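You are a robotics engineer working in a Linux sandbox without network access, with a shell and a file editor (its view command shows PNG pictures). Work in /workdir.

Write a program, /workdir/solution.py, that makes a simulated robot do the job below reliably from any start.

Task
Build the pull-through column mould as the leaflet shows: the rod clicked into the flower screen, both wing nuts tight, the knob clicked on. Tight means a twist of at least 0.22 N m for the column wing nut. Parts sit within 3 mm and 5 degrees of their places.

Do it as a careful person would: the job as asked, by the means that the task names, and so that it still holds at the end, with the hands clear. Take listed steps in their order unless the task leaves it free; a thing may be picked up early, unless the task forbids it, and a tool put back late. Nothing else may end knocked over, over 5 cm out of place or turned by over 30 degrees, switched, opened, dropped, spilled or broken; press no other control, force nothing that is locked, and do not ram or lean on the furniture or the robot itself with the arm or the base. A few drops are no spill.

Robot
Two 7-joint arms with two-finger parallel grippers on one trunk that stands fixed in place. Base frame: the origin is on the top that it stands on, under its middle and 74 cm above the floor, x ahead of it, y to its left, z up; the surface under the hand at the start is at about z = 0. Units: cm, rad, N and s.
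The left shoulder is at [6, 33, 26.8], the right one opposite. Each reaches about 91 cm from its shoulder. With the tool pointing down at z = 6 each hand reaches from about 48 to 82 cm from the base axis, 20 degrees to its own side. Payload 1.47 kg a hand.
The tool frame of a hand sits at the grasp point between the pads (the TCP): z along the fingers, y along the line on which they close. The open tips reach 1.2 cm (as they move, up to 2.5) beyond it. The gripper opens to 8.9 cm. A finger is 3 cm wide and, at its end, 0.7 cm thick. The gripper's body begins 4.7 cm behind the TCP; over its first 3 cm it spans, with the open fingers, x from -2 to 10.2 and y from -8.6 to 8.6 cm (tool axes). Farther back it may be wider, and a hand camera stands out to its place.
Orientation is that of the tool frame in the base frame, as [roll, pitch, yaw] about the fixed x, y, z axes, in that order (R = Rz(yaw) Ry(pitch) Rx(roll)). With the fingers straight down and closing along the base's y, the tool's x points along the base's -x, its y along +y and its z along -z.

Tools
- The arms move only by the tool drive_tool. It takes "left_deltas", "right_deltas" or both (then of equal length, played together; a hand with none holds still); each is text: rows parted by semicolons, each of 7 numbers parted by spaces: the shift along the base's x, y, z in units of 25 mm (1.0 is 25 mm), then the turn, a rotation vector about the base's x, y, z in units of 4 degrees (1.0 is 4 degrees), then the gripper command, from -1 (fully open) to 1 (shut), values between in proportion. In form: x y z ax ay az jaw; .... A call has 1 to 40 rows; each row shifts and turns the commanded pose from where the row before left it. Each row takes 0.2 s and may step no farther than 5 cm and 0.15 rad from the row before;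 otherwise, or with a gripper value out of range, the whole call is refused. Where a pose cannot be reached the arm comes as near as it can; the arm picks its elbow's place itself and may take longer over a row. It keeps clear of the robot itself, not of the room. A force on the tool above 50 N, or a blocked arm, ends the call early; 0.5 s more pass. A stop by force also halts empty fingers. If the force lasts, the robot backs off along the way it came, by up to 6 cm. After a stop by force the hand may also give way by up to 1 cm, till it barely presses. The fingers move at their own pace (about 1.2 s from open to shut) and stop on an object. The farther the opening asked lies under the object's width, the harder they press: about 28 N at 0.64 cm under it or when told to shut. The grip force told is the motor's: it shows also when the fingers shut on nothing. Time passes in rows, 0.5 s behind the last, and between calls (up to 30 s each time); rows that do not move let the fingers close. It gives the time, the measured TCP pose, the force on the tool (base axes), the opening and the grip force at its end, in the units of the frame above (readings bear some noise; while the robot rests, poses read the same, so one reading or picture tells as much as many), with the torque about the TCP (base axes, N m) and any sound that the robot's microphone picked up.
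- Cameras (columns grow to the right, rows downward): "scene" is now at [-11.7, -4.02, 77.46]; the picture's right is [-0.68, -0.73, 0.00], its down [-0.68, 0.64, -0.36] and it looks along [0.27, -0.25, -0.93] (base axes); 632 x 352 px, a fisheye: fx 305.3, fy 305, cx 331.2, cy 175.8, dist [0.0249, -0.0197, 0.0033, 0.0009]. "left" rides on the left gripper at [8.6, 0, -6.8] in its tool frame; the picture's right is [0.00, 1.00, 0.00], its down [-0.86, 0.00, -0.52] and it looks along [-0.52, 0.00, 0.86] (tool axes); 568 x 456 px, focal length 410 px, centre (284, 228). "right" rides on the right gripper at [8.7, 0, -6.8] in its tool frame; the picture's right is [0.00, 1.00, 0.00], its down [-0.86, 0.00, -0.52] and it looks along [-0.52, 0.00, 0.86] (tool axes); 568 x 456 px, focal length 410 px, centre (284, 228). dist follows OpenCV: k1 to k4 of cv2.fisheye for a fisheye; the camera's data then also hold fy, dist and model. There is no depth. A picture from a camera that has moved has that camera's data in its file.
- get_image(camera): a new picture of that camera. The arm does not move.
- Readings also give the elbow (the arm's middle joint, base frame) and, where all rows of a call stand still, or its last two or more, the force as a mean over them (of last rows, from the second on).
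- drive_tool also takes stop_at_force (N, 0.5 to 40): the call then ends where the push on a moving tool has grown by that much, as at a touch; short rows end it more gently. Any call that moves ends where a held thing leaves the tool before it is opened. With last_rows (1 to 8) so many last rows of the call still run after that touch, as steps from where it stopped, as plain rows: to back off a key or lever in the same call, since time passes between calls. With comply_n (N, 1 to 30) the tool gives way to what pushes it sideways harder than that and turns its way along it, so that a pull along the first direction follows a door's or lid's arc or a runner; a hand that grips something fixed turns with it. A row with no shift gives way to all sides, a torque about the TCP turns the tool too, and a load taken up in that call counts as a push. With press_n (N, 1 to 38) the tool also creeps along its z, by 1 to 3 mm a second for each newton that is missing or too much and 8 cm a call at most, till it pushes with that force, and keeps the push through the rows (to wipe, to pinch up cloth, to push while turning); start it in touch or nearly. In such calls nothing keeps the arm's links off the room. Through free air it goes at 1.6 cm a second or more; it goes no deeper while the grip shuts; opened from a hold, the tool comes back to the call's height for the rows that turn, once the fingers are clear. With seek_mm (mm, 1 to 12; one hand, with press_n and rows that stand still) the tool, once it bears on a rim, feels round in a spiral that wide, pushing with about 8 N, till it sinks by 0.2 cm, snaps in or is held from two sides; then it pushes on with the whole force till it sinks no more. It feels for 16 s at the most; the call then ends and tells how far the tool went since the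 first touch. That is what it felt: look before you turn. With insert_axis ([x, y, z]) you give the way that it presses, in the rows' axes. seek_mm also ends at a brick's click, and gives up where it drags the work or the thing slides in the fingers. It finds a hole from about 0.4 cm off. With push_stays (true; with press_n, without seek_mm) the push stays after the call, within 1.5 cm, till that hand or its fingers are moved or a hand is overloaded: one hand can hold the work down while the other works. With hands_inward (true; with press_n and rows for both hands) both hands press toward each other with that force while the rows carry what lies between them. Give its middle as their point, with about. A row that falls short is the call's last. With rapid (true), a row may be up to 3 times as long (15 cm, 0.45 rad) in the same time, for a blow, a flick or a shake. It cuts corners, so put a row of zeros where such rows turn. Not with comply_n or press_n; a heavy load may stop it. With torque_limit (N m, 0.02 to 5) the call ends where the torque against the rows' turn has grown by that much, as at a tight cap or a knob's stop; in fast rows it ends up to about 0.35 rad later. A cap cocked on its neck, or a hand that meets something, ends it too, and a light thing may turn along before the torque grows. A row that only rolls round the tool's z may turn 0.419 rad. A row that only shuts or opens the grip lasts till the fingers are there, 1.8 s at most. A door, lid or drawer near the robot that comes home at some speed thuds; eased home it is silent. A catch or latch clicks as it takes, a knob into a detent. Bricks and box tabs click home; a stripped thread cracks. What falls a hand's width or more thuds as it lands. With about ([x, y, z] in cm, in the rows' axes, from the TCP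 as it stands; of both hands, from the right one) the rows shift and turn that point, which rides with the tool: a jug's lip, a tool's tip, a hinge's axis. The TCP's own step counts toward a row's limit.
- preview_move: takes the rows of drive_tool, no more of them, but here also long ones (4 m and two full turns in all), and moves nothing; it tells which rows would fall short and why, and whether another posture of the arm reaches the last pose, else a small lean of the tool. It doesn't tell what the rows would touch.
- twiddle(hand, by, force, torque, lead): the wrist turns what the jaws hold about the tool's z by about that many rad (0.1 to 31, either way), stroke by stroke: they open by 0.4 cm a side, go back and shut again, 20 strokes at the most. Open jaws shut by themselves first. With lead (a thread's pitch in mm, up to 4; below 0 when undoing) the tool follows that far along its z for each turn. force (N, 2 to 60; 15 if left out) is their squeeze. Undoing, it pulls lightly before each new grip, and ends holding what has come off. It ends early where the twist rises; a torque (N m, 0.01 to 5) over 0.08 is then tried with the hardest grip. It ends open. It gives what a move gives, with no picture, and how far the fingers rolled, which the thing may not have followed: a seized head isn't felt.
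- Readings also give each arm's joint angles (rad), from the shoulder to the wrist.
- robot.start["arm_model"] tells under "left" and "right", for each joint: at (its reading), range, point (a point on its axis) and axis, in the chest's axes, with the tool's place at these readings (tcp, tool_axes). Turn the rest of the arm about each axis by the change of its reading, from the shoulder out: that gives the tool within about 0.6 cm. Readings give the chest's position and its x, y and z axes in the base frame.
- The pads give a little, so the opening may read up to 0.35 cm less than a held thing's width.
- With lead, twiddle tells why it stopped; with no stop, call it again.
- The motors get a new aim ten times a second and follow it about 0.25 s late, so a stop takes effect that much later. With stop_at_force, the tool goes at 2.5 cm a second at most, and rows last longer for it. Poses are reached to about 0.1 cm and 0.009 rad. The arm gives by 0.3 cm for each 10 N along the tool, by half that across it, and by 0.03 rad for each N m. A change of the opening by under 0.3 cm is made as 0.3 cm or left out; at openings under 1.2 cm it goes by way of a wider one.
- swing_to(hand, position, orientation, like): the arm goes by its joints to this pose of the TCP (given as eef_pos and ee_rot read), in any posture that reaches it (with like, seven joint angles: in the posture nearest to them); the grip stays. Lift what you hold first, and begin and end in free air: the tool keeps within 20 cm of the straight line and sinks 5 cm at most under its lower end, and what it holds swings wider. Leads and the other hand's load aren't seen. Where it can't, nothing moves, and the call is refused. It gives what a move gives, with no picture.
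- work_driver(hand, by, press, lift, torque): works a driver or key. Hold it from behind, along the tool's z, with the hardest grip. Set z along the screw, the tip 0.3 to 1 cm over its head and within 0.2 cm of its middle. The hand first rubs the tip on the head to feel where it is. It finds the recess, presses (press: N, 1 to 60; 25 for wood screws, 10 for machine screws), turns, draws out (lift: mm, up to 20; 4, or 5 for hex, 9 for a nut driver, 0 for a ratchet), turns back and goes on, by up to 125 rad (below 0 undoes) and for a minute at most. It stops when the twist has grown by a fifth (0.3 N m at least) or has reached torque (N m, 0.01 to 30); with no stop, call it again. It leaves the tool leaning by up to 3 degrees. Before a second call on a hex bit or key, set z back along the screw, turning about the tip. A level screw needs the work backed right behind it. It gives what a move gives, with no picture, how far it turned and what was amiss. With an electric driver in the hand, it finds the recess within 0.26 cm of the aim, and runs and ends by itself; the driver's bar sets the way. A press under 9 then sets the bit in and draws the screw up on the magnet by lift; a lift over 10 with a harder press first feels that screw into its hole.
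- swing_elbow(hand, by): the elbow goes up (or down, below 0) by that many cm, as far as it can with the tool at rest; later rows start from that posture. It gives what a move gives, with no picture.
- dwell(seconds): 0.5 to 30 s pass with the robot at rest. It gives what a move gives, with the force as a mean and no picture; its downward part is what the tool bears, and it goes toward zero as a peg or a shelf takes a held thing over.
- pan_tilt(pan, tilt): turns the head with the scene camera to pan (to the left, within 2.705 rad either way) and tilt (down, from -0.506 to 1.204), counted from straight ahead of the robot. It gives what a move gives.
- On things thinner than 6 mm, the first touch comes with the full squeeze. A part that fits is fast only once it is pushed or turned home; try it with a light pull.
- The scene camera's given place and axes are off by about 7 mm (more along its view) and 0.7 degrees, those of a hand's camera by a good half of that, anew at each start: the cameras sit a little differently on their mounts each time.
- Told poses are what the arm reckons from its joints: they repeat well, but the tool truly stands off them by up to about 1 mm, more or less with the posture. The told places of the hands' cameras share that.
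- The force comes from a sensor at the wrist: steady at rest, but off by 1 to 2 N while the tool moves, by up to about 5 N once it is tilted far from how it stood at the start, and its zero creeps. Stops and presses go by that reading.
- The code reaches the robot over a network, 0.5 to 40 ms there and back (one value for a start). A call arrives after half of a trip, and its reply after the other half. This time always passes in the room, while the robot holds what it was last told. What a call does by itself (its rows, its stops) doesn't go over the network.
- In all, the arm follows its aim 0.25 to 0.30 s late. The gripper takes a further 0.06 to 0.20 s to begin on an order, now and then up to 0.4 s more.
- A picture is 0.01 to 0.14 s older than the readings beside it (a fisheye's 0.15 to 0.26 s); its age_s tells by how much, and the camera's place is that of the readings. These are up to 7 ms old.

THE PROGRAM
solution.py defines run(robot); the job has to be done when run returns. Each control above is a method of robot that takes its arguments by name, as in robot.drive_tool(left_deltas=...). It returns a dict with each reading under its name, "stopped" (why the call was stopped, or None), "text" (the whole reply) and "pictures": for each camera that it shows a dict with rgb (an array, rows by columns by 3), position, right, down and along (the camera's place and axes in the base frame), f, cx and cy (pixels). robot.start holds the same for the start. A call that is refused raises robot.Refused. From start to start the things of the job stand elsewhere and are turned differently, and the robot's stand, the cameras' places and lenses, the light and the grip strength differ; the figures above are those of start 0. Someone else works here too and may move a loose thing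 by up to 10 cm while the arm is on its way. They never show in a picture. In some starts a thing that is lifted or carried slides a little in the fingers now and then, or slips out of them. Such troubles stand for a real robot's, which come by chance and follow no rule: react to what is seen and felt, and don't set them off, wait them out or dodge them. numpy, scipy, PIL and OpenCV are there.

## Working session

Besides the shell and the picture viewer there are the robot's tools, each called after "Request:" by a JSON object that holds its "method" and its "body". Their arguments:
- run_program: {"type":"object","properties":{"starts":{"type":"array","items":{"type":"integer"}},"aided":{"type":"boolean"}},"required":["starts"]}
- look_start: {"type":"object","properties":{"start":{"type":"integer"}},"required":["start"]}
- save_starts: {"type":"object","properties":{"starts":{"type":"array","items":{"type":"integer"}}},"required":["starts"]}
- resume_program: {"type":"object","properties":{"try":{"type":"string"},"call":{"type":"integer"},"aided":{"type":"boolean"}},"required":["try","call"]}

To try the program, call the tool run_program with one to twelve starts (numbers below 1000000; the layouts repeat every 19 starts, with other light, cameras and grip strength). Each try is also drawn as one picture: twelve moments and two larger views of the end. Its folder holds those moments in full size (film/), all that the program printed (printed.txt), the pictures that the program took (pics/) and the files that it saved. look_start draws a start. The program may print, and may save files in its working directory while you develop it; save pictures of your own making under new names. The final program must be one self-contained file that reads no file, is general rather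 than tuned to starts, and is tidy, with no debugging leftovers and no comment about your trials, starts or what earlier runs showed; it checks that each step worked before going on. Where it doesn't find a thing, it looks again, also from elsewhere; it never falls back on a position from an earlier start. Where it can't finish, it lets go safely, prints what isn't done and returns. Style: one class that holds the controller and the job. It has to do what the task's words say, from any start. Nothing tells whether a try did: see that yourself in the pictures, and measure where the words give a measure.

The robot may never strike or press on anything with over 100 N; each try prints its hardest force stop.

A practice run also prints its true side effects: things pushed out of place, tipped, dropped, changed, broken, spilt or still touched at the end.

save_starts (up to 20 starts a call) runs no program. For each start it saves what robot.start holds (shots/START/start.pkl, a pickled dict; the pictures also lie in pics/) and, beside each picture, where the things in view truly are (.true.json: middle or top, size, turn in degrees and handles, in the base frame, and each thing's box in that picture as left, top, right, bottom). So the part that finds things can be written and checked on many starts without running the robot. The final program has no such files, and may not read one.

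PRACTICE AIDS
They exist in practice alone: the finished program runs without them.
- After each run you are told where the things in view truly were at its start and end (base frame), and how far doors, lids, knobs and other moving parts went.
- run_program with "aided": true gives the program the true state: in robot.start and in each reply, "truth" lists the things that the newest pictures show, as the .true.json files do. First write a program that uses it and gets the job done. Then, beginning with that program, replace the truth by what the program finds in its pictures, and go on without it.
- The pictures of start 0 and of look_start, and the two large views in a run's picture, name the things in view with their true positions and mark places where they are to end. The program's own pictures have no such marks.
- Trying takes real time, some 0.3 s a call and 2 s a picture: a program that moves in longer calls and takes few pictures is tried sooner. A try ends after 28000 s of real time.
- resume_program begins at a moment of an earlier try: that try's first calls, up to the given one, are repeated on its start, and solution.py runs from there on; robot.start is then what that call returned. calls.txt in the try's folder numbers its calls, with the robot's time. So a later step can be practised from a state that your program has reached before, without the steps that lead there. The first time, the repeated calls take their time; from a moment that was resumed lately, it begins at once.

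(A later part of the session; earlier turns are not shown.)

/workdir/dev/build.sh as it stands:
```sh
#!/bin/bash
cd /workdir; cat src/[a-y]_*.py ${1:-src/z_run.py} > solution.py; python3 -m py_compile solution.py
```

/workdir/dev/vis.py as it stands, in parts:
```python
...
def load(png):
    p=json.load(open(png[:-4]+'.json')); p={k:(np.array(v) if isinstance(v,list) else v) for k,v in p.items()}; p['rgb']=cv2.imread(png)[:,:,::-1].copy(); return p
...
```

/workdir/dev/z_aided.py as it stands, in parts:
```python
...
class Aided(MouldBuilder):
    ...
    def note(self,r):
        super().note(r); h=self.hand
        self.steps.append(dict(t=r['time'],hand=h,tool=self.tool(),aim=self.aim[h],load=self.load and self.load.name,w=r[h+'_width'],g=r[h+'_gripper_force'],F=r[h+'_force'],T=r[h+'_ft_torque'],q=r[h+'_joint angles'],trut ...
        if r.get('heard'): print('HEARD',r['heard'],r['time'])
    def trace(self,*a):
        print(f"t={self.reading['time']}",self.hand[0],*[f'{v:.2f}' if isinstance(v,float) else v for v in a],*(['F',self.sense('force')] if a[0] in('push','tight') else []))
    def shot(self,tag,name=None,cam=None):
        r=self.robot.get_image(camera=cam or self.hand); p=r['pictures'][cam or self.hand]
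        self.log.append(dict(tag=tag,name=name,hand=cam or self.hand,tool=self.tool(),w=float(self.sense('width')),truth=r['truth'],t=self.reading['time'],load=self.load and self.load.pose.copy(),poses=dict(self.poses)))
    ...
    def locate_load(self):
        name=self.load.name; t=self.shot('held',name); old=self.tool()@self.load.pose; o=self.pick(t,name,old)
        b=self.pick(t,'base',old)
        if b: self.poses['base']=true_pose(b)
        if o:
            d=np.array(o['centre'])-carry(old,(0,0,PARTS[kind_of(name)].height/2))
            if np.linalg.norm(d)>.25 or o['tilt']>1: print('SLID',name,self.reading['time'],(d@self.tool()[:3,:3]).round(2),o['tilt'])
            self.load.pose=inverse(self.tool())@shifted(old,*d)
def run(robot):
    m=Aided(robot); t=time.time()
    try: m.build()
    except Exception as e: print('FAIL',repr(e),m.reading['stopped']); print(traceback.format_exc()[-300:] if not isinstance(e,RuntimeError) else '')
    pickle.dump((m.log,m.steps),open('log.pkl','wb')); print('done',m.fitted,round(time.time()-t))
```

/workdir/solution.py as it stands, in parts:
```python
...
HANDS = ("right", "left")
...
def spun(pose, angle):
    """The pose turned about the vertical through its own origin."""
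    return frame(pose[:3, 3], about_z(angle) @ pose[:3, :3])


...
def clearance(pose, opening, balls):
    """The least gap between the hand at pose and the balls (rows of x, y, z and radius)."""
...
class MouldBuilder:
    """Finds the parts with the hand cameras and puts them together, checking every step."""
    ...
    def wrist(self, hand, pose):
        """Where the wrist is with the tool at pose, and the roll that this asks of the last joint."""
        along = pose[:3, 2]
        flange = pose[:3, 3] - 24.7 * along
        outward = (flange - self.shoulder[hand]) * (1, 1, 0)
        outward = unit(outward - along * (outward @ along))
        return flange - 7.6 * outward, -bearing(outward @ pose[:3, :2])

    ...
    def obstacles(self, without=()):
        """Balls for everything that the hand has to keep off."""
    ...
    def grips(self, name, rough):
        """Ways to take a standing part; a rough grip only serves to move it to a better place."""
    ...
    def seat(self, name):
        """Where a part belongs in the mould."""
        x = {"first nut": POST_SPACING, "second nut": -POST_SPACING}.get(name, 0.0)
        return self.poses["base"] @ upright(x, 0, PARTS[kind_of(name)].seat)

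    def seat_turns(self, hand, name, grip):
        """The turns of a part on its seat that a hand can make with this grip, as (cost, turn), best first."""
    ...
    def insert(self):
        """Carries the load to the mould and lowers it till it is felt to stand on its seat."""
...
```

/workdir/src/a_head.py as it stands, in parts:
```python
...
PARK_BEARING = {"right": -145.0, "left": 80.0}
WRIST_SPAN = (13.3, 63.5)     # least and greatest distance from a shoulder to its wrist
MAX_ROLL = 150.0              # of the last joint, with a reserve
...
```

```bash
cd /workdir && cat > dev/fake.py <<'E'
import pickle,sys,numpy as np
sys.path.insert(0,'/workdir')
from solution import *
np.set_printoptions(precision=2,suppress=True,linewidth=170)
class Fake:
    class Refused(Exception): pass
    def __init__(s,n): s.start=pickle.load(open(f'/workdir/shots/{n}/start.pkl','rb'))
E
python3 - <<'E'
import sys; sys.path.insert(0,'dev')
from fake import *
m=MouldBuilder(Fake(6))
log,steps=pickle.load(open('runs/020_start6/log.pkl','rb'))
m.poses=log[-1]['poses']
print({k:v[:3,3] for k,v in m.poses.items()})
for name in ('plug','screen','rod','tube','bar','first nut','second nut','knob'):
  for h in HANDS:
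    out={}
    for g in m.grips(name,False):
        if g.style not in out: out[g.style]=m.seat_turns(h,name,g.pose)[:1]
    print(name,h,{k:(round(v[0][0],1),v[0][1]) for k,v in out.items() if v})
g=next(m.grips('plug',False))
balls=m.obstacles(['plug']); balls=balls[balls[:,2]>2]
for t in range(0,360,15):
    p=spun(m.seat('plug'),t)@g.pose
    columns = np.array([(*m.shoulder[h][:2], z, 6.3) for h in HANDS for z in range(0, 30, 4)])
    print(t,round(clearance(p,6.3,balls),2),round(clearance(p,6.3,columns),2),[(round(m.wrist(h,p)[1]),round(np.linalg.norm(m.wrist(h,p)[0]-m.shoulder[h]),1)) for h in HANDS])
E
```

```text
{'base': array([ 26.5, -33.4,   0. ]), 'plug': array([ 27., -21.,   0.]), 'screen': array([33.9,  2.4,  0. ]), 'tube': array([24.1,  1.6,  0. ]), 'rod': array([37.2, -6.9,  0.5]), 'knob': array([ 39.5, -39.3,   0. ]), 'first nut': array([ 37.9, -22.7,   0. ]), 'second nut': array([ 26.1, -10.8,   0. ]), 'rest': array([37.2, -6.9,  0. ]), 'bar': array([ 13.5, -47.1,   0. ])}
plug right {}
plug left {}
screen right {(0, 0.0): (np.float64(6.8), 30), (18, 0.0): (np.float64(7.9), 90), (-18, 0.0): (np.float64(8.7), 270), (26, 0.0): (np.float64(2.6), 90), (-26, 0.0): (np.float64(3.4), 90)}
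screen left {(-18, 0.0): (np.float64(7.8), 270), (26, 0.0): (np.float64(4.9), 90), (-26, 0.0): (np.float64(2.5), 270)}
rod right {(0, 0.0): (np.float64(0.0), 0), (10, 0.0): (np.float64(0.0), 0), (-10, 0.0): (np.float64(0.0), 0), (18, 0.0): (np.float64(0.0), 0), (-18, 0.0): (np.float64(0.0), 30), (26, 0.0): (np.float64(0.0), 0), (-26, 0.0): (np.float64(0.2), 45)}
rod left {(18, 0.0): (np.float64(1.6), 75), (-18, 0.0): (np.float64(0.0), 300), (26, 0.0): (np.float64(0.9), 60), (-26, 0.0): (np.float64(0.0), 300)}
tube right {(-35.0, 0.0): (np.float64(10.6), 90), (-42.0, 0.0): (np.float64(10.6), 90)}
tube left {(-35.0, 0.0): (np.float64(9.6), 270), (-42.0, 0.0): (np.float64(9.6), 270)}
bar right {(0, 0.0): (np.float64(0.0), 0), (0, -3.0): (np.float64(0.1), 0), (0, 3.0): (np.float64(0.1), 0), (10, 0.0): (np.float64(0.0), 0), (10, -3.0): (np.float64(0.0), 0), (10, 3.0): (np.float64(0.2), 0), (-10, 0.0): (np.float64(0.3), 0), (-10, -3.0): (np.float64(1.2), 0), (-10, 3.0): (np.float64(0.0), 0), (18, 0.0): (np.float64(0.0), 0), (18, -3.0): (np.float64(0.0), 0), (18, 3.0): (np.float64(0.6), 0), (-18, 3.0): (np.float64(1.1), 0), (26, 0.0): (np.float64(0.0), 0), (26, -3.0): (np.float64(0.0), 0), (26, 3.0): (np.float64(0.9), 0)}
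bar left {(10, 0.0): (np.float64(4.8), 180), (-10, 0.0): (np.float64(2.0), 0), (-10, -3.0): (np.float64(1.8), 0), (18, -3.0): (np.float64(2.3), 180), (-18, 0.0): (np.float64(1.4), 0), (-18, -3.0): (np.float64(3.6), 0), (-18, 3.0): (np.float64(1.8), 0), (26, -3.0): (np.float64(1.7), 180), (-26, 0.0): (np.float64(0.8), 0), (-26, 3.0): (np.float64(1.2), 0)}
first nut right {(0, 0.0): (np.float64(2.6), 0), (10, 0.0): (np.float64(2.6), 0), (-10, 0.0): (np.float64(2.7), 315), (18, 0.0): (np.float64(2.6), 0), (-18, 0.0): (np.float64(3.3), 285), (26, 0.0): (np.float64(2.6), 0), (-26, 0.0): (np.float64(3.6), 285)}
first nut left {(0, 0.0): (np.float64(4.5), 285), (10, 0.0): (np.float64(4.2), 60), (-10, 0.0): (np.float64(2.6), 285), (18, 0.0): (np.float64(3.4), 45), (-18, 0.0): (np.float64(2.6), 285), (26, 0.0): (np.float64(3.2), 45), (-26, 0.0): (np.float64(2.6), 285)}
second nut right {(0, 0.0): (np.float64(2.6), 0), (10, 0.0): (np.float64(2.6), 0), (-10, 0.0): (np.float64(2.6), 0), (18, 0.0): (np.float64(2.6), 0), (-18, 0.0): (np.float64(2.6), 0), (26, 0.0): (np.float64(2.6), 0), (-26, 0.0): (np.float64(2.6), 330)}
second nut left {(10, 0.0): (np.float64(6.9), 150), (-10, 0.0): (np.float64(4.4), 300), (18, 0.0): (np.float64(5.1), 75), (-18, 0.0): (np.float64(2.6), 300), (26, 0.0): (np.float64(3.8), 75), (-26, 0.0): (np.float64(2.6), 300)}
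knob right {(0, 0.0): (np.float64(0.0), 0), (10, 0.0): (np.float64(0.0), 0), (-10, 0.0): (np.float64(0.0), 0), (18, 0.0): (np.float64(0.0), 0), (-18, 0.0): (np.float64(0.0), 0), (26, 0.0): (np.float64(0.0), 0), (-26, 0.0): (np.float64(0.0), 345)}
knob left {(10, 0.0): (np.float64(3.3), 60), (-10, 0.0): (np.float64(1.2), 300), (18, 0.0): (np.float64(1.9), 75), (-18, 0.0): (np.float64(0.0), 300), (26, 0.0): (np.float64(0.9), 60), (-26, 0.0): (np.float64(0.0), 300)}
0 -0.8 5.0 [(5, np.float64(13.1)), (-67, np.float64(61.9))]
15 -0.6 5.0 [(-10, np.float64(13.1)), (-82, np.float64(61.9))]
30 0.7 5.0 [(-25, np.float64(13.1)), (-97, np.float64(61.9))]
45 0.57 5.0 [(-40, np.float64(13.1)), (-112, np.float64(61.9))]
60 0.2 5.0 [(-55, np.float64(13.1)), (-127, np.float64(61.9))]
75 -0.15 5.0 [(-70, np.float64(13.1)), (-142, np.float64(61.9))]
90 -1.1 5.0 [(-85, np.float64(13.1)), (-157, np.float64(61.9))]
105 -0.15 5.0 [(-100, np.float64(13.1)), (-172, np.float64(61.9))]
120 0.2 5.0 [(-115, np.float64(13.1)), (173, np.float64(61.9))]
135 0.57 5.0 [(-130, np.float64(13.1)), (158, np.float64(61.9))]
150 0.7 5.0 [(-145, np.float64(13.1)), (143, np.float64(61.9))]
165 -0.6 3.71 [(-160, np.float64(13.1)), (128, np.float64(61.9))]
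180 -0.8 3.23 [(-175, np.float64(13.1)), (113, np.float64(61.9))]
195 -0.6 3.22 [(170, np.float64(13.1)), (98, np.float64(61.9))]
210 0.7 4.22 [(155, np.float64(13.1)), (83, np.float64(61.9))]
225 0.57 5.0 [(140, np.float64(13.1)), (68, np.float64(61.9))]
240 0.2 5.0 [(125, np.float64(13.1)), (53, np.float64(61.9))]
255 -0.15 5.0 [(110, np.float64(13.1)), (38, np.float64(61.9))]
270 -1.1 5.0 [(95, np.float64(13.1)), (23, np.float64(61.9))]
285 -0.15 5.0 [(80, np.float64(13.1)), (8, np.float64(61.9))]
300 0.2 5.0 [(65, np.float64(13.1)), (-7, np.float64(61.9))]
315 0.57 5.0 [(50, np.float64(13.1)), (-22, np.float64(61.9))]
330 0.7 5.0 [(35, np.float64(13.1)), (-37, np.float64(61.9))]
345 -0.6 5.0 [(20, np.float64(13.1)), (-52, np.float64(61.9))]
```

```bash
cd /workdir && sed -i 's/WRIST_SPAN = (13.3, 63.5) /WRIST_SPAN = (10.6, 63.5) /' src/a_head.py && python3 - <<'E'
z=open('dev/z_aided.py').read()
z=z.replace("    def trace(self,*a):\n","    def trace(self,*a):\n        self.steps[-1].setdefault('trace',[]).append(a)\n        if not (a[0]=='gap' and a[2]>.2 or a[0]=='grip' and a[3]): return\n")
z=z.replace("if r.get('heard'): print","if r.get('heard') and 'snap' not in r['heard']: print").replace("or o['tilt']>1:","or o['tilt']>3:").replace("print('done',m.fitted,","print('done',len(m.fitted),")
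open('dev/z_aided.py','w').write(z)
E
dev/build.sh dev/z_aided.py
```

```text
(no output)
```

Request:
{"method": "run_program", "body": {"starts": [6,7,8,9,10,11,12,14,15,16,17,18], "aided": true}}

```text
start 6: the program ran to its end; ended at 615 s after 422 calls; force stops 0; side effects: none; picture: runs/021_start6/film.png
truly, at the start (base frame, cm): column mould base middle [26.5, -33.4, 8.5], turned 174.0 degrees; silicone end plug middle [12.1, -16.0, 1.0], turned 86.0 degrees; flower screen middle [33.9, 2.4, 1.1], turned 98.0 degrees; mould tube middle [24.1, 1.6, 6.0], turned -114.0 degrees; pull rod middle [37.2, -6.9, 9.0], turned -126.0 degrees; pull knob middle [39.5, -39.3, 1.4], turned 133.0 degrees; column wing nut middle [37.9, -22.7, 1.0], turned 35.0 degrees; column wing nut middle [26.1, -10.8, 1.0], turned -98.0 degrees; rod rest middle [37.2, -6.9, 1.8], turned -126.0 degrees; soap stamp leaflet middle [51.7, 28.5, 13.3], turned -90.0 degrees; column mould leaflet middle [58.2, -30.3, 13.3], turned -87.0 degrees; letter i block middle [24.8, 11.5, 1.2], turned -90.0 degrees; letter e block middle [24.8, 17.0, 1.2], turned -90.0 degrees; letter k block middle [18.3, 11.5, 1.2], turned 90.0 degrees
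truly, at the end (base frame, cm): column mould base middle [26.5, -33.4, 8.5], turned 174.0 degrees; silicone end plug middle [26.5, -33.4, 2.4], turned 24.0 degrees; flower screen middle [26.4, -33.4, 4.2], turned 69.0 degrees; mould tube middle [26.5, -33.4, 7.8], turned -97.0 degrees; guide bar middle [26.5, -33.4, 14.4], turned 174.0 degrees; pull rod middle [26.4, -33.4, 12.3], turned -171.0 degrees; pull knob middle [26.4, -33.4, 20.8], turned 114.0 degrees; column wing nut middle [20.5, -32.7, 16.0], turned -47.0 degrees; column wing nut middle [32.5, -34.0, 16.0], turned 131.0 degrees; blender stand base middle [31.8, 89.8, 1.5], turned -90.0 degrees; stand blender shaft middle [21.8, 110.0, 9.0], turned -90.0 degrees; column mould leaflet middle [58.2, -30.3, 13.3], turned -87.0 degrees
t=53.6 r grip plug (0, 0.8) True
done 8 1081

start 7: the program ran to its end; ended at 596 s after 424 calls; force stops 0; side effects: none; picture: runs/021_start7/film.png
truly, at the start (base frame, cm): column mould base middle [40.3, -19.6, 8.5], turned 38.0 degrees; silicone end plug middle [16.4, -7.9, 1.0], turned 84.0 degrees; flower screen middle [43.9, 7.5, 1.1], turned -50.0 degrees; mould tube middle [34.5, -2.4, 6.0], turned -20.0 degrees; guide bar middle [24.1, -38.1, 0.6], turned -31.0 degrees; pull rod middle [42.6, -5.6, 9.0], turned -91.0 degrees; pull knob middle [34.1, -33.4, 1.4], turned 84.0 degrees; column wing nut middle [45.6, -34.8, 1.0], turned 149.0 degrees; rod rest middle [42.6, -5.6, 1.8], turned -91.0 degrees; column mould leaflet middle [64.3, -17.9, 13.3], turned -90.0 degrees; letter i block middle [29.8, 16.5, 1.2], turned -90.0 degrees; letter k block middle [23.3, 16.5, 1.2], turned 90.0 degrees; letter e block middle [29.8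, 22.0, 1.2], turned -90.0 degrees; letter o block middle [23.3, 22.0, 1.2], turned -90.0 degrees; soap stamp leaflet middle [56.7, 33.5, 13.3], turned -90.0 degrees
truly, at the end (base frame, cm): column mould base middle [40.3, -19.6, 8.5], turned 38.0 degrees; silicone end plug middle [40.3, -19.7, 2.4], turned 83.0 degrees; flower screen middle [40.2, -19.7, 4.2], turned -127.0 degrees; mould tube middle [40.3, -19.7, 7.8], turned -112.0 degrees; guide bar middle [40.2, -19.6, 14.4], turned 37.0 degrees; pull rod middle [40.2, -19.7, 12.3], turned -113.0 degrees; pull knob middle [40.2, -19.7, 20.8], turned 97.0 degrees; column wing nut middle [45.0, -15.9, 16.0], turned 160.0 degrees; column wing nut middle [35.6, -23.3, 16.0], turned 162.0 degrees; column mould leaflet middle [64.3, -17.9, 13.3], turned -90.0 degrees; rod rest middle [42.6, -5.6, 1.8], turned -91.0 degrees; holder arm middle [35.3, 73.3, 0.7], turned 180.0 degrees; blender stand base middle [36.8, 94.7, 1.5], turned -90.0 degrees
t=199.3 r gap bar 2.74
done 8 1033

start 8: the program ran to its end; ended at 173 s after 135 calls; force stops 0; side effects: none; picture: runs/021_start8/film.png
truly, at the start (base frame, cm): column mould base middle [34.0, -26.9, 8.5], turned -108.0 degrees; silicone end plug middle [9.8, -11.2, 1.0], turned 79.0 degrees; flower screen middle [13.7, -25.2, 1.1], turned -65.0 degrees; mould tube middle [30.2, 3.7, 6.0], turned 36.0 degrees; guide bar middle [46.1, -37.6, 0.6], turned 98.0 degrees; pull rod middle [42.7, -10.4, 9.0], turned -97.0 degrees; pull knob middle [16.5, -17.6, 1.4], turned 12.0 degrees; column wing nut middle [23.1, -31.5, 1.0], turned -96.0 degrees; column wing nut middle [32.2, -40.5, 1.0], turned 16.0 degrees; rod rest middle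 [42.7, -10.4, 1.8], turned -97.0 degrees; column mould leaflet middle [59.8, -25.2, 13.3], turned -91.0 degrees; letter e block middle [24.8, 17.0, 1.2], turned -90.0 degrees; letter k block middle [18.3, 11.5, 1.2], turned 90.0 degrees; letter o block middle [18.3, 17.0, 1.2], turned -90.0 degrees; soap stamp leaflet middle [51.7, 28.5, 13.3], turned -90.0 degrees
truly, at the end (base frame, cm): column mould base middle [34.0, -26.9, 8.5], turned -108.0 degrees; mould tube middle [30.1, 3.3, 6.0], turned 40.0 degrees; guide bar middle [46.1, -37.6, 0.6], turned 98.0 degrees; pull rod middle [34.0, -26.9, 12.3], turned -123.0 degrees; pull knob middle [16.5, -17.6, 1.4], turned 12.0 degrees; column wing nut middle [23.1, -31.5, 1.0], turned -96.0 degrees; letter i block middle [24.8, 11.5, 1.2], turned -90.0 degrees; letter k block middle [18.3, 11.5, 1.2], turned 90.0 degrees; letter e block middle [24.8, 17.0, 1.2], turned -90.0 degrees; letter o block middle [18.3, 17.0, 1.2], turned -90.0 degrees; rod rest middle [42.7, -10.4, 1.8], turned -97.0 degrees; stamp holder middle [21.8, 28.5, 1.8], turned -90.0 degrees; soap stamp leaflet middle [51.7, 28.5, 13.3], turned -90.0 degrees; lock wedge middle [29.3, 34.5, 1.1], turned -90.0 degrees; blender stand base middle [31.8, 89.7, 1.5], turned -90.0 degrees; column mould leaflet middle [59.8, -25.2, 13.3], turned -91.0 degrees
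MOVED plug [  9.8 -11.2   0. ] [  8.2 -11.1   0. ] tool [  9.78 -11.29   6.36]
MOVED plug [  8.2 -11.1   0. ] [  1.3 -10.7   0. ] tool [  8.21 -11.17   6.45]
SLID plug 82.7 [-0.1   0.    0.33] 2
FAIL RuntimeError('the tube slipped out of the fingers') stopped in row 5 (right hand): the held thing left the tool; the commanded pose is now the measured one

done 3 343

start 9: the program ran to its end; ended at 2 s after 2 calls; force stops 0; side effects: none; picture: runs/021_start9/film.png
truly, at the start (base frame, cm): column mould base middle [19.9, -8.6, 8.5], turned -100.0 degrees; silicone end plug middle [35.4, -21.9, 1.0], turned -57.0 degrees; flower screen middle [44.8, -29.6, 1.1], turned -70.0 degrees; mould tube middle [36.8, 15.3, 6.0], turned 87.0 degrees; guide bar middle [29.5, -30.4, 0.6], turned -172.0 degrees; pull rod middle [45.1, 0.5, 9.0], turned -103.0 degrees; pull knob middle [46.4, -11.6, 1.4], turned 79.0 degrees; column wing nut middle [44.8, -5.2, 1.0], turned -16.0 degrees; rod rest middle [45.1, 0.5, 1.8], turned -103.0 degrees; column mould leaflet middle [63.8, -13.1, 13.3], turned -89.0 degrees; letter i block middle [29.8, 26.5, 1.2], turned -90.0 degrees; letter k block middle [23.3, 26.5, 1.2], turned 90.0 degrees
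truly, at the end (base frame, cm): column mould base middle [19.9, -8.6, 8.5], turned -100.0 degrees; silicone end plug middle [35.4, -21.9, 1.0], turned -57.0 degrees; flower screen middle [44.8, -29.6, 1.1], turned -70.0 degrees; mould tube middle [36.8, 15.3, 6.0], turned 87.0 degrees; guide bar middle [29.5, -30.4, 0.6], turned -172.0 degrees; pull rod middle [45.1, 0.5, 9.0], turned -103.0 degrees; pull knob middle [46.4, -11.6, 1.4], turned 79.0 degrees; column wing nut middle [44.8, -5.2, 1.0], turned -16.0 degrees; column mould leaflet middle [63.8, -13.1, 13.3], turned -89.0 degrees; rod rest middle [45.1, 0.5, 1.8], turned -103.0 degrees
FAIL Refused('it found no way there; nothing moved') None
    ^^^^^^^^^^^^^^^^^^^^^^^^^^^^^^^^^^^^^^^^^^^^^^^^^^^^^^^^
           ~~~~~~~~~~~~^^
Refused: it found no way there; nothing moved

done 0 2

start 10: the program ran to its end; ended at 155 s after 114 calls; force stops 0; side effects: cm tube is still touched; picture: runs/021_start10/film.png
truly, at the start (base frame, cm): column mould base middle [33.2, -33.9, 8.5], turned -81.0 degrees; silicone end plug middle [25.8, -4.3, 1.0], turned 100.0 degrees; flower screen middle [51.7, -4.6, 1.1], turned -75.0 degrees; mould tube middle [37.9, -16.2, 6.0], turned -31.0 degrees; guide bar middle [13.3, -52.9, 0.6], turned 29.0 degrees; pull rod middle [47.1, -13.6, 9.0], turned -75.0 degrees; pull knob middle [24.9, -50.8, 1.4], turned -23.0 degrees; column wing nut middle [33.5, -53.8, 1.0], turned 1.0 degrees; column wing nut middle [19.8, -33.8, 1.0], turned -173.0 degrees; rod rest middle [47.1, -13.6, 1.8], turned -75.0 degrees; soap stamp leaflet middle [56.7, 23.5, 13.3], turned -90.0 degrees; letter i block middle [29.8, 6.5, 1.2], turned -90.0 degrees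; letter e block middle [29.8, 12.0, 1.2], turned -90.0 degrees; letter k block middle [23.3, 6.5, 1.2], turned 90.0 degrees; letter o block middle [23.3, 12.0, 1.2], turned -90.0 degrees; column mould leaflet middle [62.6, -31.8, 13.3], turned -93.0 degrees
truly, at the end (base frame, cm): column mould base middle [33.2, -33.9, 8.5], turned -81.0 degrees; silicone end plug middle [33.2, -33.9, 2.4], turned 114.0 degrees; flower screen middle [33.2, -33.9, 4.2], turned 114.0 degrees; mould tube middle [39.1, -2.7, 6.0], turned -27.0 degrees; pull rod middle [33.2, -33.9, 12.3], turned -111.0 degrees; pull knob middle [24.9, -50.8, 1.4], turned -23.0 degrees; column wing nut middle [33.5, -53.8, 1.0], turned 1.0 degrees; column wing nut middle [19.8, -33.8, 1.0], turned -173.0 degrees; letter i block middle [29.8, 6.5, 1.2], turned -90.0 degrees; rod rest middle [47.1, -13.6, 1.8], turned -75.0 degrees; letter k block middle [23.3, 6.5, 1.2], turned 90.0 degrees; letter o block middle [23.3, 12.0, 1.2], turned -90.0 degrees; stamp holder middle [26.8, 23.5, 1.8], turned -90.0 degrees; soap stamp leaflet middle [56.7, 23.5, 13.3], turned -90.0 degrees; lock wedge middle [34.3, 29.5, 1.1], turned -90.0 degrees; column mould leaflet middle [62.6, -31.8, 13.3], turned -93.0 degrees
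t=140.1 r grip tube (0, 0.0) True
FAIL RuntimeError('the right hand did not get to [39.  -3.  12.4]') None

done 3 305

start 11: the program ran to its end; ended at 159 s after 132 calls; force stops 0; side effects: cm tube is still touched; cm tube does not stay where it was left; picture: runs/021_start11/film.png
truly, at the start (base frame, cm): column mould base middle [30.4, -7.0, 8.5], turned 177.0 degrees; silicone end plug middle [28.8, 18.6, 1.0], turned 90.0 degrees; flower screen middle [19.0, 10.9, 1.1], turned -81.0 degrees; mould tube middle [49.2, -9.6, 6.0], turned -78.0 degrees; guide bar middle [30.0, -21.1, 0.6], turned 48.0 degrees; pull rod middle [34.0, 7.7, 9.0], turned -125.0 degrees; pull knob middle [43.2, -28.0, 1.4], turned 73.0 degrees; column wing nut middle [39.8, -21.4, 1.0], turned 51.0 degrees; column wing nut middle [50.2, -20.8, 1.0], turned -64.0 degrees; column mould leaflet middle [64.2, -10.0, 13.3], turned -90.0 degrees; rod rest middle [34.0, 7.7, 1.8], turned -125.0 degrees; letter i block middle [29.8, 26.5, 1.2], turned -90.0 degrees
truly, at the end (base frame, cm): column mould base middle [30.4, -7.0, 8.5], turned 177.0 degrees; silicone end plug middle [30.4, -7.0, 2.4], turned 57.0 degrees; flower screen middle [30.3, -7.0, 4.2], turned -123.0 degrees; mould tube middle [49.2, -9.5, 10.5], turned -78.0 degrees; guide bar middle [30.0, -21.1, 0.6], turned 48.0 degrees; pull rod middle [30.3, -7.0, 12.3], turned -137.0 degrees; pull knob middle [43.2, -28.0, 1.4], turned 73.0 degrees; column wing nut middle [50.2, -20.8, 1.0], turned -64.0 degrees; column mould leaflet middle [64.2, -10.0, 13.3], turned -90.0 degrees; rod rest middle [34.0, 7.7, 1.8], turned -125.0 degrees; holder arm middle [35.3, 83.3, 0.7], turned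 -180.0 degrees; kaolin dose jar middle [36.3, 71.5, 2.8], turned -90.0 degrees; letter i block middle [29.8, 26.5, 1.2], turned -90.0 degrees
FAIL RuntimeError('the right hand cannot bring the tube to the mould') None

done 3 300

start 12: the program ran to its end; ended at 671 s after 457 calls; force stops 0; side effects: none; picture: runs/021_start12/film.png
truly, at the start (base frame, cm): column mould base middle [37.2, -27.3, 8.5], turned -141.0 degrees; silicone end plug middle [18.6, -14.2, 1.0], turned 10.0 degrees; flower screen middle [20.2, 4.7, 1.1], turned -68.0 degrees; mould tube middle [43.5, -3.3, 6.0], turned 85.0 degrees; guide bar middle [21.9, -28.1, 0.6], turned -78.0 degrees; pull rod middle [33.8, -10.0, 9.0], turned -116.0 degrees; pull knob middle [45.4, -14.9, 1.4], turned 163.0 degrees; column wing nut middle [37.8, -43.8, 1.0], turned 51.0 degrees; rod rest middle [33.8, -10.0, 1.8], turned -116.0 degrees; column mould leaflet middle [64.2, -20.8, 13.3], turned -88.0 degrees; letter k block middle [23.3, 16.5, 1.2], turned 90.0 degrees; letter e block middle [29.8, 22.0, 1.2], turned -90.0 degrees
truly, at the end (base frame, cm): column mould base middle [37.2, -27.3, 8.5], turned -141.0 degrees; silicone end plug middle [37.2, -27.3, 2.4], turned -2.0 degrees; flower screen middle [37.2, -27.3, 4.2], turned 9.0 degrees; mould tube middle [37.2, -27.3, 7.8], turned -6.0 degrees; guide bar middle [37.2, -27.3, 14.4], turned -142.0 degrees; pull rod middle [37.2, -27.3, 12.3], turned -141.0 degrees; pull knob middle [37.2, -27.3, 20.8], turned 129.0 degrees; column wing nut middle [32.5, -31.0, 16.0], turned -40.0 degrees; column wing nut middle [41.9, -23.5, 16.0], turned -35.0 degrees; column mould leaflet middle [64.2, -20.8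, 13.3], turned -88.0 degrees; rod rest middle [33.8, -10.0, 1.8], turned -116.0 degrees; holder arm middle [35.3, 73.3, 0.7], turned -180.0 degrees; blender stand base middle [36.8, 94.8, 1.5], turned -90.0 degrees
MOVED plug [ 18.6 -14.2   0. ] [ 17.2 -15.6   0. ] tool [ 18.57 -14.32   6.45]
MOVED plug [ 17.2 -15.6   0. ] [ 11.9 -21.4   0. ] tool [ 17.13 -15.68   6.48]
done 8 1194

start 14: the program ran to its end; ended at 593 s after 404 calls; force stops 0; side effects: none; picture: runs/021_start14/film.png
truly, at the start (base frame, cm): column mould base middle [16.7, -8.4, 8.5], turned -153.0 degrees; silicone end plug middle [19.2, 9.8, 1.0], turned 56.0 degrees; flower screen middle [34.6, 12.4, 1.1], turned -66.0 degrees; mould tube middle [35.1, -0.2, 6.0], turned -136.0 degrees; guide bar middle [20.6, -23.3, 0.6], turned 176.0 degrees; pull rod middle [44.2, -3.9, 9.0], turned -78.0 degrees; pull knob middle [39.2, -14.2, 1.4], turned 18.0 degrees; column wing nut middle [42.4, -20.1, 1.0], turned 47.0 degrees; column wing nut middle [24.4, -32.3, 1.0], turned 49.0 degrees; rod rest middle [44.2, -3.9, 1.8], turned -78.0 degrees; column mould leaflet middle [59.7, -15.1, 13.3], turned -89.0 degrees; letter e block middle [24.8, 27.0, 1.2], turned -90.0 degrees; soap stamp leaflet middle [51.7, 38.5, 13.3], turned -90.0 degrees; letter k block middle [18.3, 21.5, 1.2], turned 90.0 degrees
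truly, at the end (base frame, cm): column mould base middle [16.7, -8.4, 8.5], turned -153.0 degrees; silicone end plug middle [16.7, -8.3, 2.4], turned 42.0 degrees; flower screen middle [16.7, -8.4, 4.2], turned -64.0 degrees; mould tube middle [16.7, -8.3, 7.8], turned -61.0 degrees; guide bar middle [16.7, -8.4, 14.4], turned -153.0 degrees; pull rod middle [16.7, -8.4, 12.3], turned -49.0 degrees; pull knob middle [16.7, -8.4, 20.8], turned 57.0 degrees; column wing nut middle [11.4, -11.1, 16.0], turned 32.0 degrees; column wing nut middle [22.1, -5.7, 16.0], turned 14.0 degrees; blender stand base middle [31.8, 99.8, 1.5], turned -90.0 degrees
done 8 1037

start 15: the program ran to its end; ended at 649 s after 461 calls; force stops 0; side effects: none; picture: runs/021_start15/film.png
truly, at the start (base frame, cm): column mould base middle [38.0, -18.7, 8.5], turned -82.0 degrees; silicone end plug middle [23.6, 4.6, 1.0], turned 120.0 degrees; flower screen middle [44.2, 5.2, 1.1], turned -6.0 degrees; mould tube middle [35.0, 2.3, 6.0], turned -127.0 degrees; guide bar middle [23.1, -14.9, 0.6], turned -87.0 degrees; pull rod middle [44.5, -4.2, 9.0], turned -72.0 degrees; pull knob middle [43.1, -48.2, 1.4], turned 60.0 degrees; column wing nut middle [48.0, -32.3, 1.0], turned 96.0 degrees; rod rest middle [44.5, -4.2, 1.8], turned -72.0 degrees; column mould leaflet middle [63.6, -23.1, 13.3], turned -86.0 degrees; letter k block middle [23.3, 16.5, 1.2], turned 90.0 degrees; letter e block middle [29.8, 22.0, 1.2], turned -90.0 degrees
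truly, at the end (base frame, cm): column mould base middle [38.0, -18.8, 8.5], turned -82.0 degrees; silicone end plug middle [37.9, -18.7, 2.4], turned 142.0 degrees; flower screen middle [37.9, -18.7, 4.2], turned 82.0 degrees; mould tube middle [37.9, -18.8, 7.8], turned -173.0 degrees; guide bar middle [38.0, -18.7, 14.4], turned -82.0 degrees; pull rod middle [37.9, -18.7, 12.3], turned -85.0 degrees; pull knob middle [37.9, -18.7, 20.8], turned 38.0 degrees; column wing nut middle [38.7, -24.7, 16.0], turned 177.0 degrees; column wing nut middle [37.2, -12.8, 16.0], turned 173.0 degrees; column mould leaflet middle [63.6, -23.1, 13.3], turned -86.0 degrees; rod rest middle [44.5, -4.2, 1.8], turned -72.0 degrees; holder arm middle [35.3, 73.3, 0.7], turned 180.0 degrees; blender stand base middle [36.8, 94.7, 1.5], turned -90.0 degrees
t=79.8 r gap plug 0.21
t=115.6 r gap screen 0.20
t=119.5 r gap screen 0.20
t=126.2 r gap screen 0.41
t=130.6 r gap screen 0.35
MOVED bar [ 23.1 -14.9   0. ] [ 27.5 -16.9   0. ] tool [ 22.99 -14.22   5.99]
MOVED bar [ 27.5 -16.9   0. ] [ 28.6 -17.4   0. ] tool [ 27.45 -16.19   6.02]
done 8 1127

start 16: the program ran to its end; ended at 619 s after 433 calls; force stops 0; side effects: none; picture: runs/021_start16/film.png
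truly, at the start (base frame, cm): column mould base middle [36.1, -9.2, 8.5], turned 2.0 degrees; silicone end plug middle [21.1, -0.6, 1.0], turned -124.0 degrees; flower screen middle [35.3, 4.7, 1.1], turned 48.0 degrees; mould tube middle [42.0, 15.5, 6.0], turned 159.0 degrees; guide bar middle [55.6, -31.3, 0.6], turned 10.0 degrees; pull rod middle [45.7, 2.1, 9.0], turned -100.0 degrees; pull knob middle [43.3, -19.5, 1.4], turned 83.0 degrees; column wing nut middle [18.8, -15.7, 1.0], turned -118.0 degrees; column wing nut middle [30.4, -27.7, 1.0], turned 41.0 degrees; column mould leaflet middle [61.5, -5.2, 13.3], turned -91.0 degrees; rod rest middle [45.7, 2.1, 1.8], turned -100.0 degrees
truly, at the end (base frame, cm): column mould base middle [36.1, -9.2, 8.5], turned 2.0 degrees; silicone end plug middle [36.1, -9.2, 2.4], turned -163.0 degrees; flower screen middle [36.1, -9.2, 4.2], turned 2.0 degrees; mould tube middle [36.1, -9.2, 7.8], turned -163.0 degrees; guide bar middle [36.1, -9.2, 14.4], turned 2.0 degrees; pull rod middle [36.1, -9.2, 12.3], turned -103.0 degrees; pull knob middle [36.1, -9.2, 20.8], turned 77.0 degrees; column wing nut middle [42.1, -9.1, 16.0], turned 168.0 degrees; column wing nut middle [30.1, -9.4, 16.0], turned 7.0 degrees; column mould leaflet middle [61.5, -5.2, 13.3], turned -91.0 degrees; rod rest middle [45.7, 2.1, 1.8], turned -100.0 degrees; kaolin dose jar middle [36.3, 71.5, 2.8], turned -90.0 degrees
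SLID plug 71.6 [ 0.01 -0.04  0.42] 2
MOVED bar [ 55.6 -31.3   0. ] [ 61.2 -33.1   0. ] tool [ 52.22 -31.89   5.88]
MOVED bar [ 61.2 -33.1   0. ] [ 63.6 -33.9   0. ] tool [ 57.13 -33.87   6.13]
done 8 1124

start 17: the program ran to its end; ended at 431 s after 309 calls; force stops 0; side effects: none; picture: runs/021_start17/film.png
truly, at the start (base frame, cm): column mould base middle [43.8, -33.6, 8.5], turned -79.0 degrees; silicone end plug middle [35.6, 7.2, 1.0], turned 145.0 degrees; flower screen middle [47.8, -3.2, 1.1], turned -160.0 degrees; mould tube middle [28.9, -5.2, 6.0], turned -137.0 degrees; guide bar middle [27.8, -22.2, 0.6], turned 177.0 degrees; pull rod middle [41.4, -12.5, 9.0], turned -80.0 degrees; pull knob middle [14.6, -24.5, 1.4], turned 73.0 degrees; column wing nut middle [31.5, -31.3, 1.0], turned -3.0 degrees; column wing nut middle [20.1, -14.0, 1.0], turned 111.0 degrees; rod rest middle [41.4, -12.5, 1.8], turned -80.0 degrees; column mould leaflet middle [64.2, -20.0, 13.3], turned -90.0 degrees; letter k block middle [23.3, 16.5, 1.2], turned 90.0 degrees; letter e block middle [29.8, 22.0, 1.2], turned -90.0 degrees; letter o block middle [23.3, 22.0, 1.2], turned -90.0 degrees; soap stamp leaflet middle [56.7, 33.5, 13.3], turned -90.0 degrees
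truly, at the end (base frame, cm): column mould base middle [43.8, -33.6, 8.5], turned -79.0 degrees; silicone end plug middle [43.8, -33.6, 2.4], turned 41.0 degrees; flower screen middle [43.8, -33.6, 4.2], turned 101.0 degrees; mould tube middle [43.8, -33.7, 7.8], turned 146.0 degrees; guide bar middle [43.8, -33.6, 14.4], turned 101.0 degrees; pull rod middle [43.8, -33.6, 12.3], turned -110.0 degrees; pull knob middle [14.6, -24.5, 1.4], turned 73.0 degrees; column wing nut middle [26.8, -14.9, 1.0], turned 99.0 degrees; rod rest middle [41.4, -12.5, 1.8], turned -80.0 degrees; column mould leaflet middle [64.2, -20.0, 13.3], turned -90.0 degrees; letter k block middle [23.3, 16.5, 1.2], turned 90.0 degrees; letter e block middle [29.8, 22.0, 1.2], turned -90.0 degrees; holder arm middle [35.3, 73.3, 0.7], turned 180.0 degrees; letter o block middle [23.3, 22.0, 1.2], turned -90.0 degrees; blender stand base middle [36.8, 94.7, 1.5], turned -90.0 degrees
SLID rod 135.7 [0.03 0.04 0.9 ] 0
t=244.6 r gap first nut 0.98
HEARD thud 430.6
FAIL RuntimeError('the right hand did not get to [ 42.6 -27.7  21.2]') stopped in row 12 (right hand): the held thing left the tool; the commanded pose is now the measured one

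done 6 762

start 18: the program ran to its end; ended at 620 s after 436 calls; force stops 0; side effects: none; picture: runs/021_start18/film.png
truly, at the start (base frame, cm): column mould base middle [15.3, 1.2, 8.5], turned 3.0 degrees; silicone end plug middle [16.7, -15.0, 1.0], turned -30.0 degrees; flower screen middle [13.5, 11.3, 1.1], turned 156.0 degrees; mould tube middle [39.4, 6.6, 6.0], turned -106.0 degrees; guide bar middle [35.3, -32.2, 0.6], turned -159.0 degrees; pull rod middle [28.3, -8.8, 9.0], turned -79.0 degrees; pull knob middle [14.7, -24.0, 1.4], turned 90.0 degrees; column wing nut middle [41.5, -21.0, 1.0], turned -48.0 degrees; column mould leaflet middle [57.4, -15.5, 13.3], turned -93.0 degrees; rod rest middle [28.3, -8.8, 1.8], turned -79.0 degrees
truly, at the end (base frame, cm): column mould base middle [15.3, 1.2, 8.5], turned 3.0 degrees; mould tube middle [15.3, 1.2, 7.8], turned -56.0 degrees; guide bar middle [15.3, 1.3, 14.4], turned -177.0 degrees; pull rod middle [15.3, 1.2, 12.3], turned -42.0 degrees; pull knob middle [15.3, 1.2, 20.8], turned 123.0 degrees; column wing nut middle [21.3, 1.5, 16.0], turned -159.0 degrees; column wing nut middle [9.3, 0.9, 16.0], turned 16.0 degrees; rod rest middle [28.3, -8.8, 1.8], turned -79.0 degrees; letter k block middle [18.3, 26.5, 1.2], turned 90.0 degrees; oats dose jar middle [39.8, 71.5, 2.8], turned -90.0 degrees
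t=205.0 r gap bar 2.72
done 8 1136
```

```bash
du -sh /workdir/runs; df -h /workdir | tail -1
```

```text
563M	/workdir/runs
/dev/vda        252G  2.0G   80G   3% /
```

```bash
cd /workdir
cat > dev/steps.py <<'E'
import pickle,numpy as np,sys
sys.path.insert(0,'/workdir')
from scipy.spatial.transform import Rotation
np.set_printoptions(precision=2,suppress=True)
log,steps=pickle.load(open(f'/workdir/runs/{sys.argv[1]}/log.pkl','rb'))[:2]
t0,t1=map(float,sys.argv[2:4]); key=sys.argv[4] if len(sys.argv)>4 else '##'
for s in steps:
    if t0<=s['t']<=t1:
        T=s['tool']; hd=np.degrees(np.arctan2(-T[1,0],-T[0,0])); ln=np.degrees(np.arcsin(-T[2,0]))
        print(s['t'],s['hand'][0],T[:3,3],f'h{hd:.0f} l{ln:.0f}',s['w'],s['F'],(s['stopped'] or '')[11:60],s.get('trace',''),[(o['centre'],o['yaw'],o['tilt']) for o in s.get('truth') or [] if key in o['name']])
E
python3 dev/steps.py 021_start8 160 200 tube; python3 dev/steps.py 021_start17 420 500 nut;  python3 dev/steps.py 021_start17 128 138 'pull rod'; python3 dev/steps.py 021_start16 62 73 plug; python3 dev/steps.py 021_start8 76 84 plug
```

```text
161.3 r [ 34.04 -26.88  25.14] h-168 l-0 7.59 [0.5, -0.1, 0.2]   [([30.2, 3.7, 6.0], 36.0, 0)]
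165.3 r [29.31  2.76 16.65] h-129 l-35 7.64 [0.6, -1.6, 1.0]   [([30.2, 3.7, 6.0], 36.0, 0)]
166.1 r [29.3   2.65 15.67] h-129 l-35 7.59 [0.2, -1.5, 0.9]   [([30.2, 3.7, 6.0], 36.0, 0)]
168.4 r [29.36  2.74 11.19] h-129 l-35 7.64 [0.6, -1.5, 0.9]   [([30.2, 3.7, 6.0], 36.0, 0)]
169.2 r [29.39  2.74 10.84] h-129 l-35 7.64 [0.3, -1.5, 1.1]   [([30.2, 3.7, 6.0], 36.0, 0)]
170.8 r [29.36  2.75 10.86] h-129 l-35 5.73 [0.0, -1.8, 3.2]   [([30.1, 3.7, 6.0], 36.0, 0)]
172.6 r [29.31  2.69 15.37] h-129 l-35 4.83 [0.4, -1.5, 0.5] row 5 (right hand): the held thing left the tool;  [([30.1, 3.3, 6.0], 40.0, 0)]
421.3 r [ 20.05 -14.04   3.  ] h-69 l0 3.56 [-0.3, 0.5, 0.2]   [([20.1, -14.0, 1.0], 111.0, 0)]
422.0 r [ 20.06 -14.02   2.63] h-69 l0 3.56 [-0.3, 0.3, 0.4]   [([20.1, -14.0, 1.0], 111.0, 0)]
422.8 r [ 20.05 -14.03   2.73] h-69 l0 3.56 [-0.5, 0.4, -0.1]   [([20.1, -14.0, 1.0], 111.0, 0)]
423.5 r [ 20.1  -13.92   2.72] h-69 l0 3.56 [-0.7, 0.2, -0.1]   [([20.1, -14.0, 1.0], 111.0, 0)]
424.2 r [ 20.04 -14.03   2.73] h-69 l0 3.56 [-0.4, 0.3, -0.2]   [([20.1, -14.0, 1.0], 111.0, 0)]
424.9 r [ 20.18 -14.07   2.74] h-69 l0 3.56 [-0.6, 0.2, -0.1]   [([20.1, -14.0, 1.0], 111.0, 0)]
426.3 r [ 20.18 -14.04   2.71] h-69 l0 1.59 [-0.4, 0.3, 0.0]   [([20.1, -13.9, 1.0], 111.0, 0)]
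427.8 r [ 20.14 -14.05   7.2 ] h-69 l0 1.59 [-0.2, 0.3, -0.1]   [([20.1, -14.0, 5.5], 111.0, 0)]
430.6 r [ 28.51 -15.8   22.92] h-115 l0 0.0 [-0.5, 0.3, -0.3] row 12 (right hand): the held thing left the tool  [([26.8, -14.9, 1.0], 99.0, 0)]
128.1 r [ 41.36 -12.49  20.89] h-155 l0 3.27 [-0.2, 0.2, 0.0]   [([41.4, -12.5, 9.0], -80.0, 0)]
130.4 r [ 41.39 -12.51  16.59] h-155 l0 3.27 [0.3, 0.2, 0.0]   [([41.4, -12.5, 9.0], -80.0, 0)]
131.2 r [ 41.28 -12.47  16.27] h-155 l0 3.27 [-0.1, 0.2, 0.2]   [([41.4, -12.5, 9.0], -80.0, 0)]
131.9 r [ 41.46 -12.5   16.28] h-155 l0 3.27 [0.0, 0.5, 0.0]   [([41.4, -12.5, 9.0], -80.0, 0)]
132.6 r [ 41.45 -12.5   16.27] h-155 l0 3.27 [-0.1, 0.2, -0.1]   [([41.4, -12.5, 9.0], -80.0, 0)]
134.2 r [ 41.45 -12.5   16.26] h-155 l0 0.76 [-0.1, 0.3, 0.0]   [([41.4, -12.5, 9.0], -80.0, 0)]
135.7 r [ 41.4  -12.48  20.76] h-155 l0 0.76 [0.0, 0.0, -0.3]   [([41.4, -12.5, 12.6], -80.0, 0)]
62.7 r [21.05 -0.58  3.08] h-109 l-0 6.99 [-0.1, -0.1, 0.3]   [([21.1, -0.6, 1.0], -124.0, 0)]
63.5 r [21.15 -0.6   3.08] h-109 l-0 6.99 [-0.2, 0.0, 0.2]   [([21.1, -0.6, 1.0], -124.0, 0)]
64.2 r [21.15 -0.6   3.08] h-109 l-0 6.99 [-0.3, 0.0, 0.2]   [([21.1, -0.6, 1.0], -124.0, 0)]
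65.0 r [21.01 -0.68  3.07] h-109 l-0 6.99 [-0.2, -0.1, 0.2]   [([21.1, -0.6, 1.0], -124.0, 0)]
67.0 r [21.02 -0.65  3.1 ] h-109 l0 4.73 [-0.4, -0.1, 0.6]   [([21.0, -0.5, 1.0], -124.0, 0)]
68.5 r [21.   -0.56  7.59] h-109 l-0 4.73 [-0.2, 0.0, -0.2]   [([21.0, -0.5, 5.5], -124.0, 0)]
71.6 r [36.08 -9.28 17.61] h-148 l0 4.67 [-0.5, 0.2, -0.4]   [([36.1, -9.2, 15.2], -163.0, 2)]
72.4 r [36.03 -9.29 18.02] h-148 l0 4.67 [-0.4, 0.1, -0.3]   [([36.1, -9.2, 15.6], -163.0, 2)]
76.2 r [  1.28 -10.7    3.1 ] h-41 l-0 4.71 [0.3, -0.1, 0.8]   [([1.3, -10.7, 1.0], 78.0, 0)]
77.9 r [  1.28 -10.73   7.54] h-41 l-0 4.71 [0.0, -0.8, -0.7]   [([1.3, -10.7, 5.5], 78.0, 0)]
82.7 r [ 33.94 -26.9   17.57] h-138 l-0 4.67 [0.3, 0.0, -0.1]   [([33.9, -27.0, 15.2], -19.0, 2)]
83.5 r [ 34.06 -26.82  17.87] h-138 l-0 4.67 [0.0, 0.2, -0.2]   [([34.1, -26.9, 15.5], -18.0, 2)]
```

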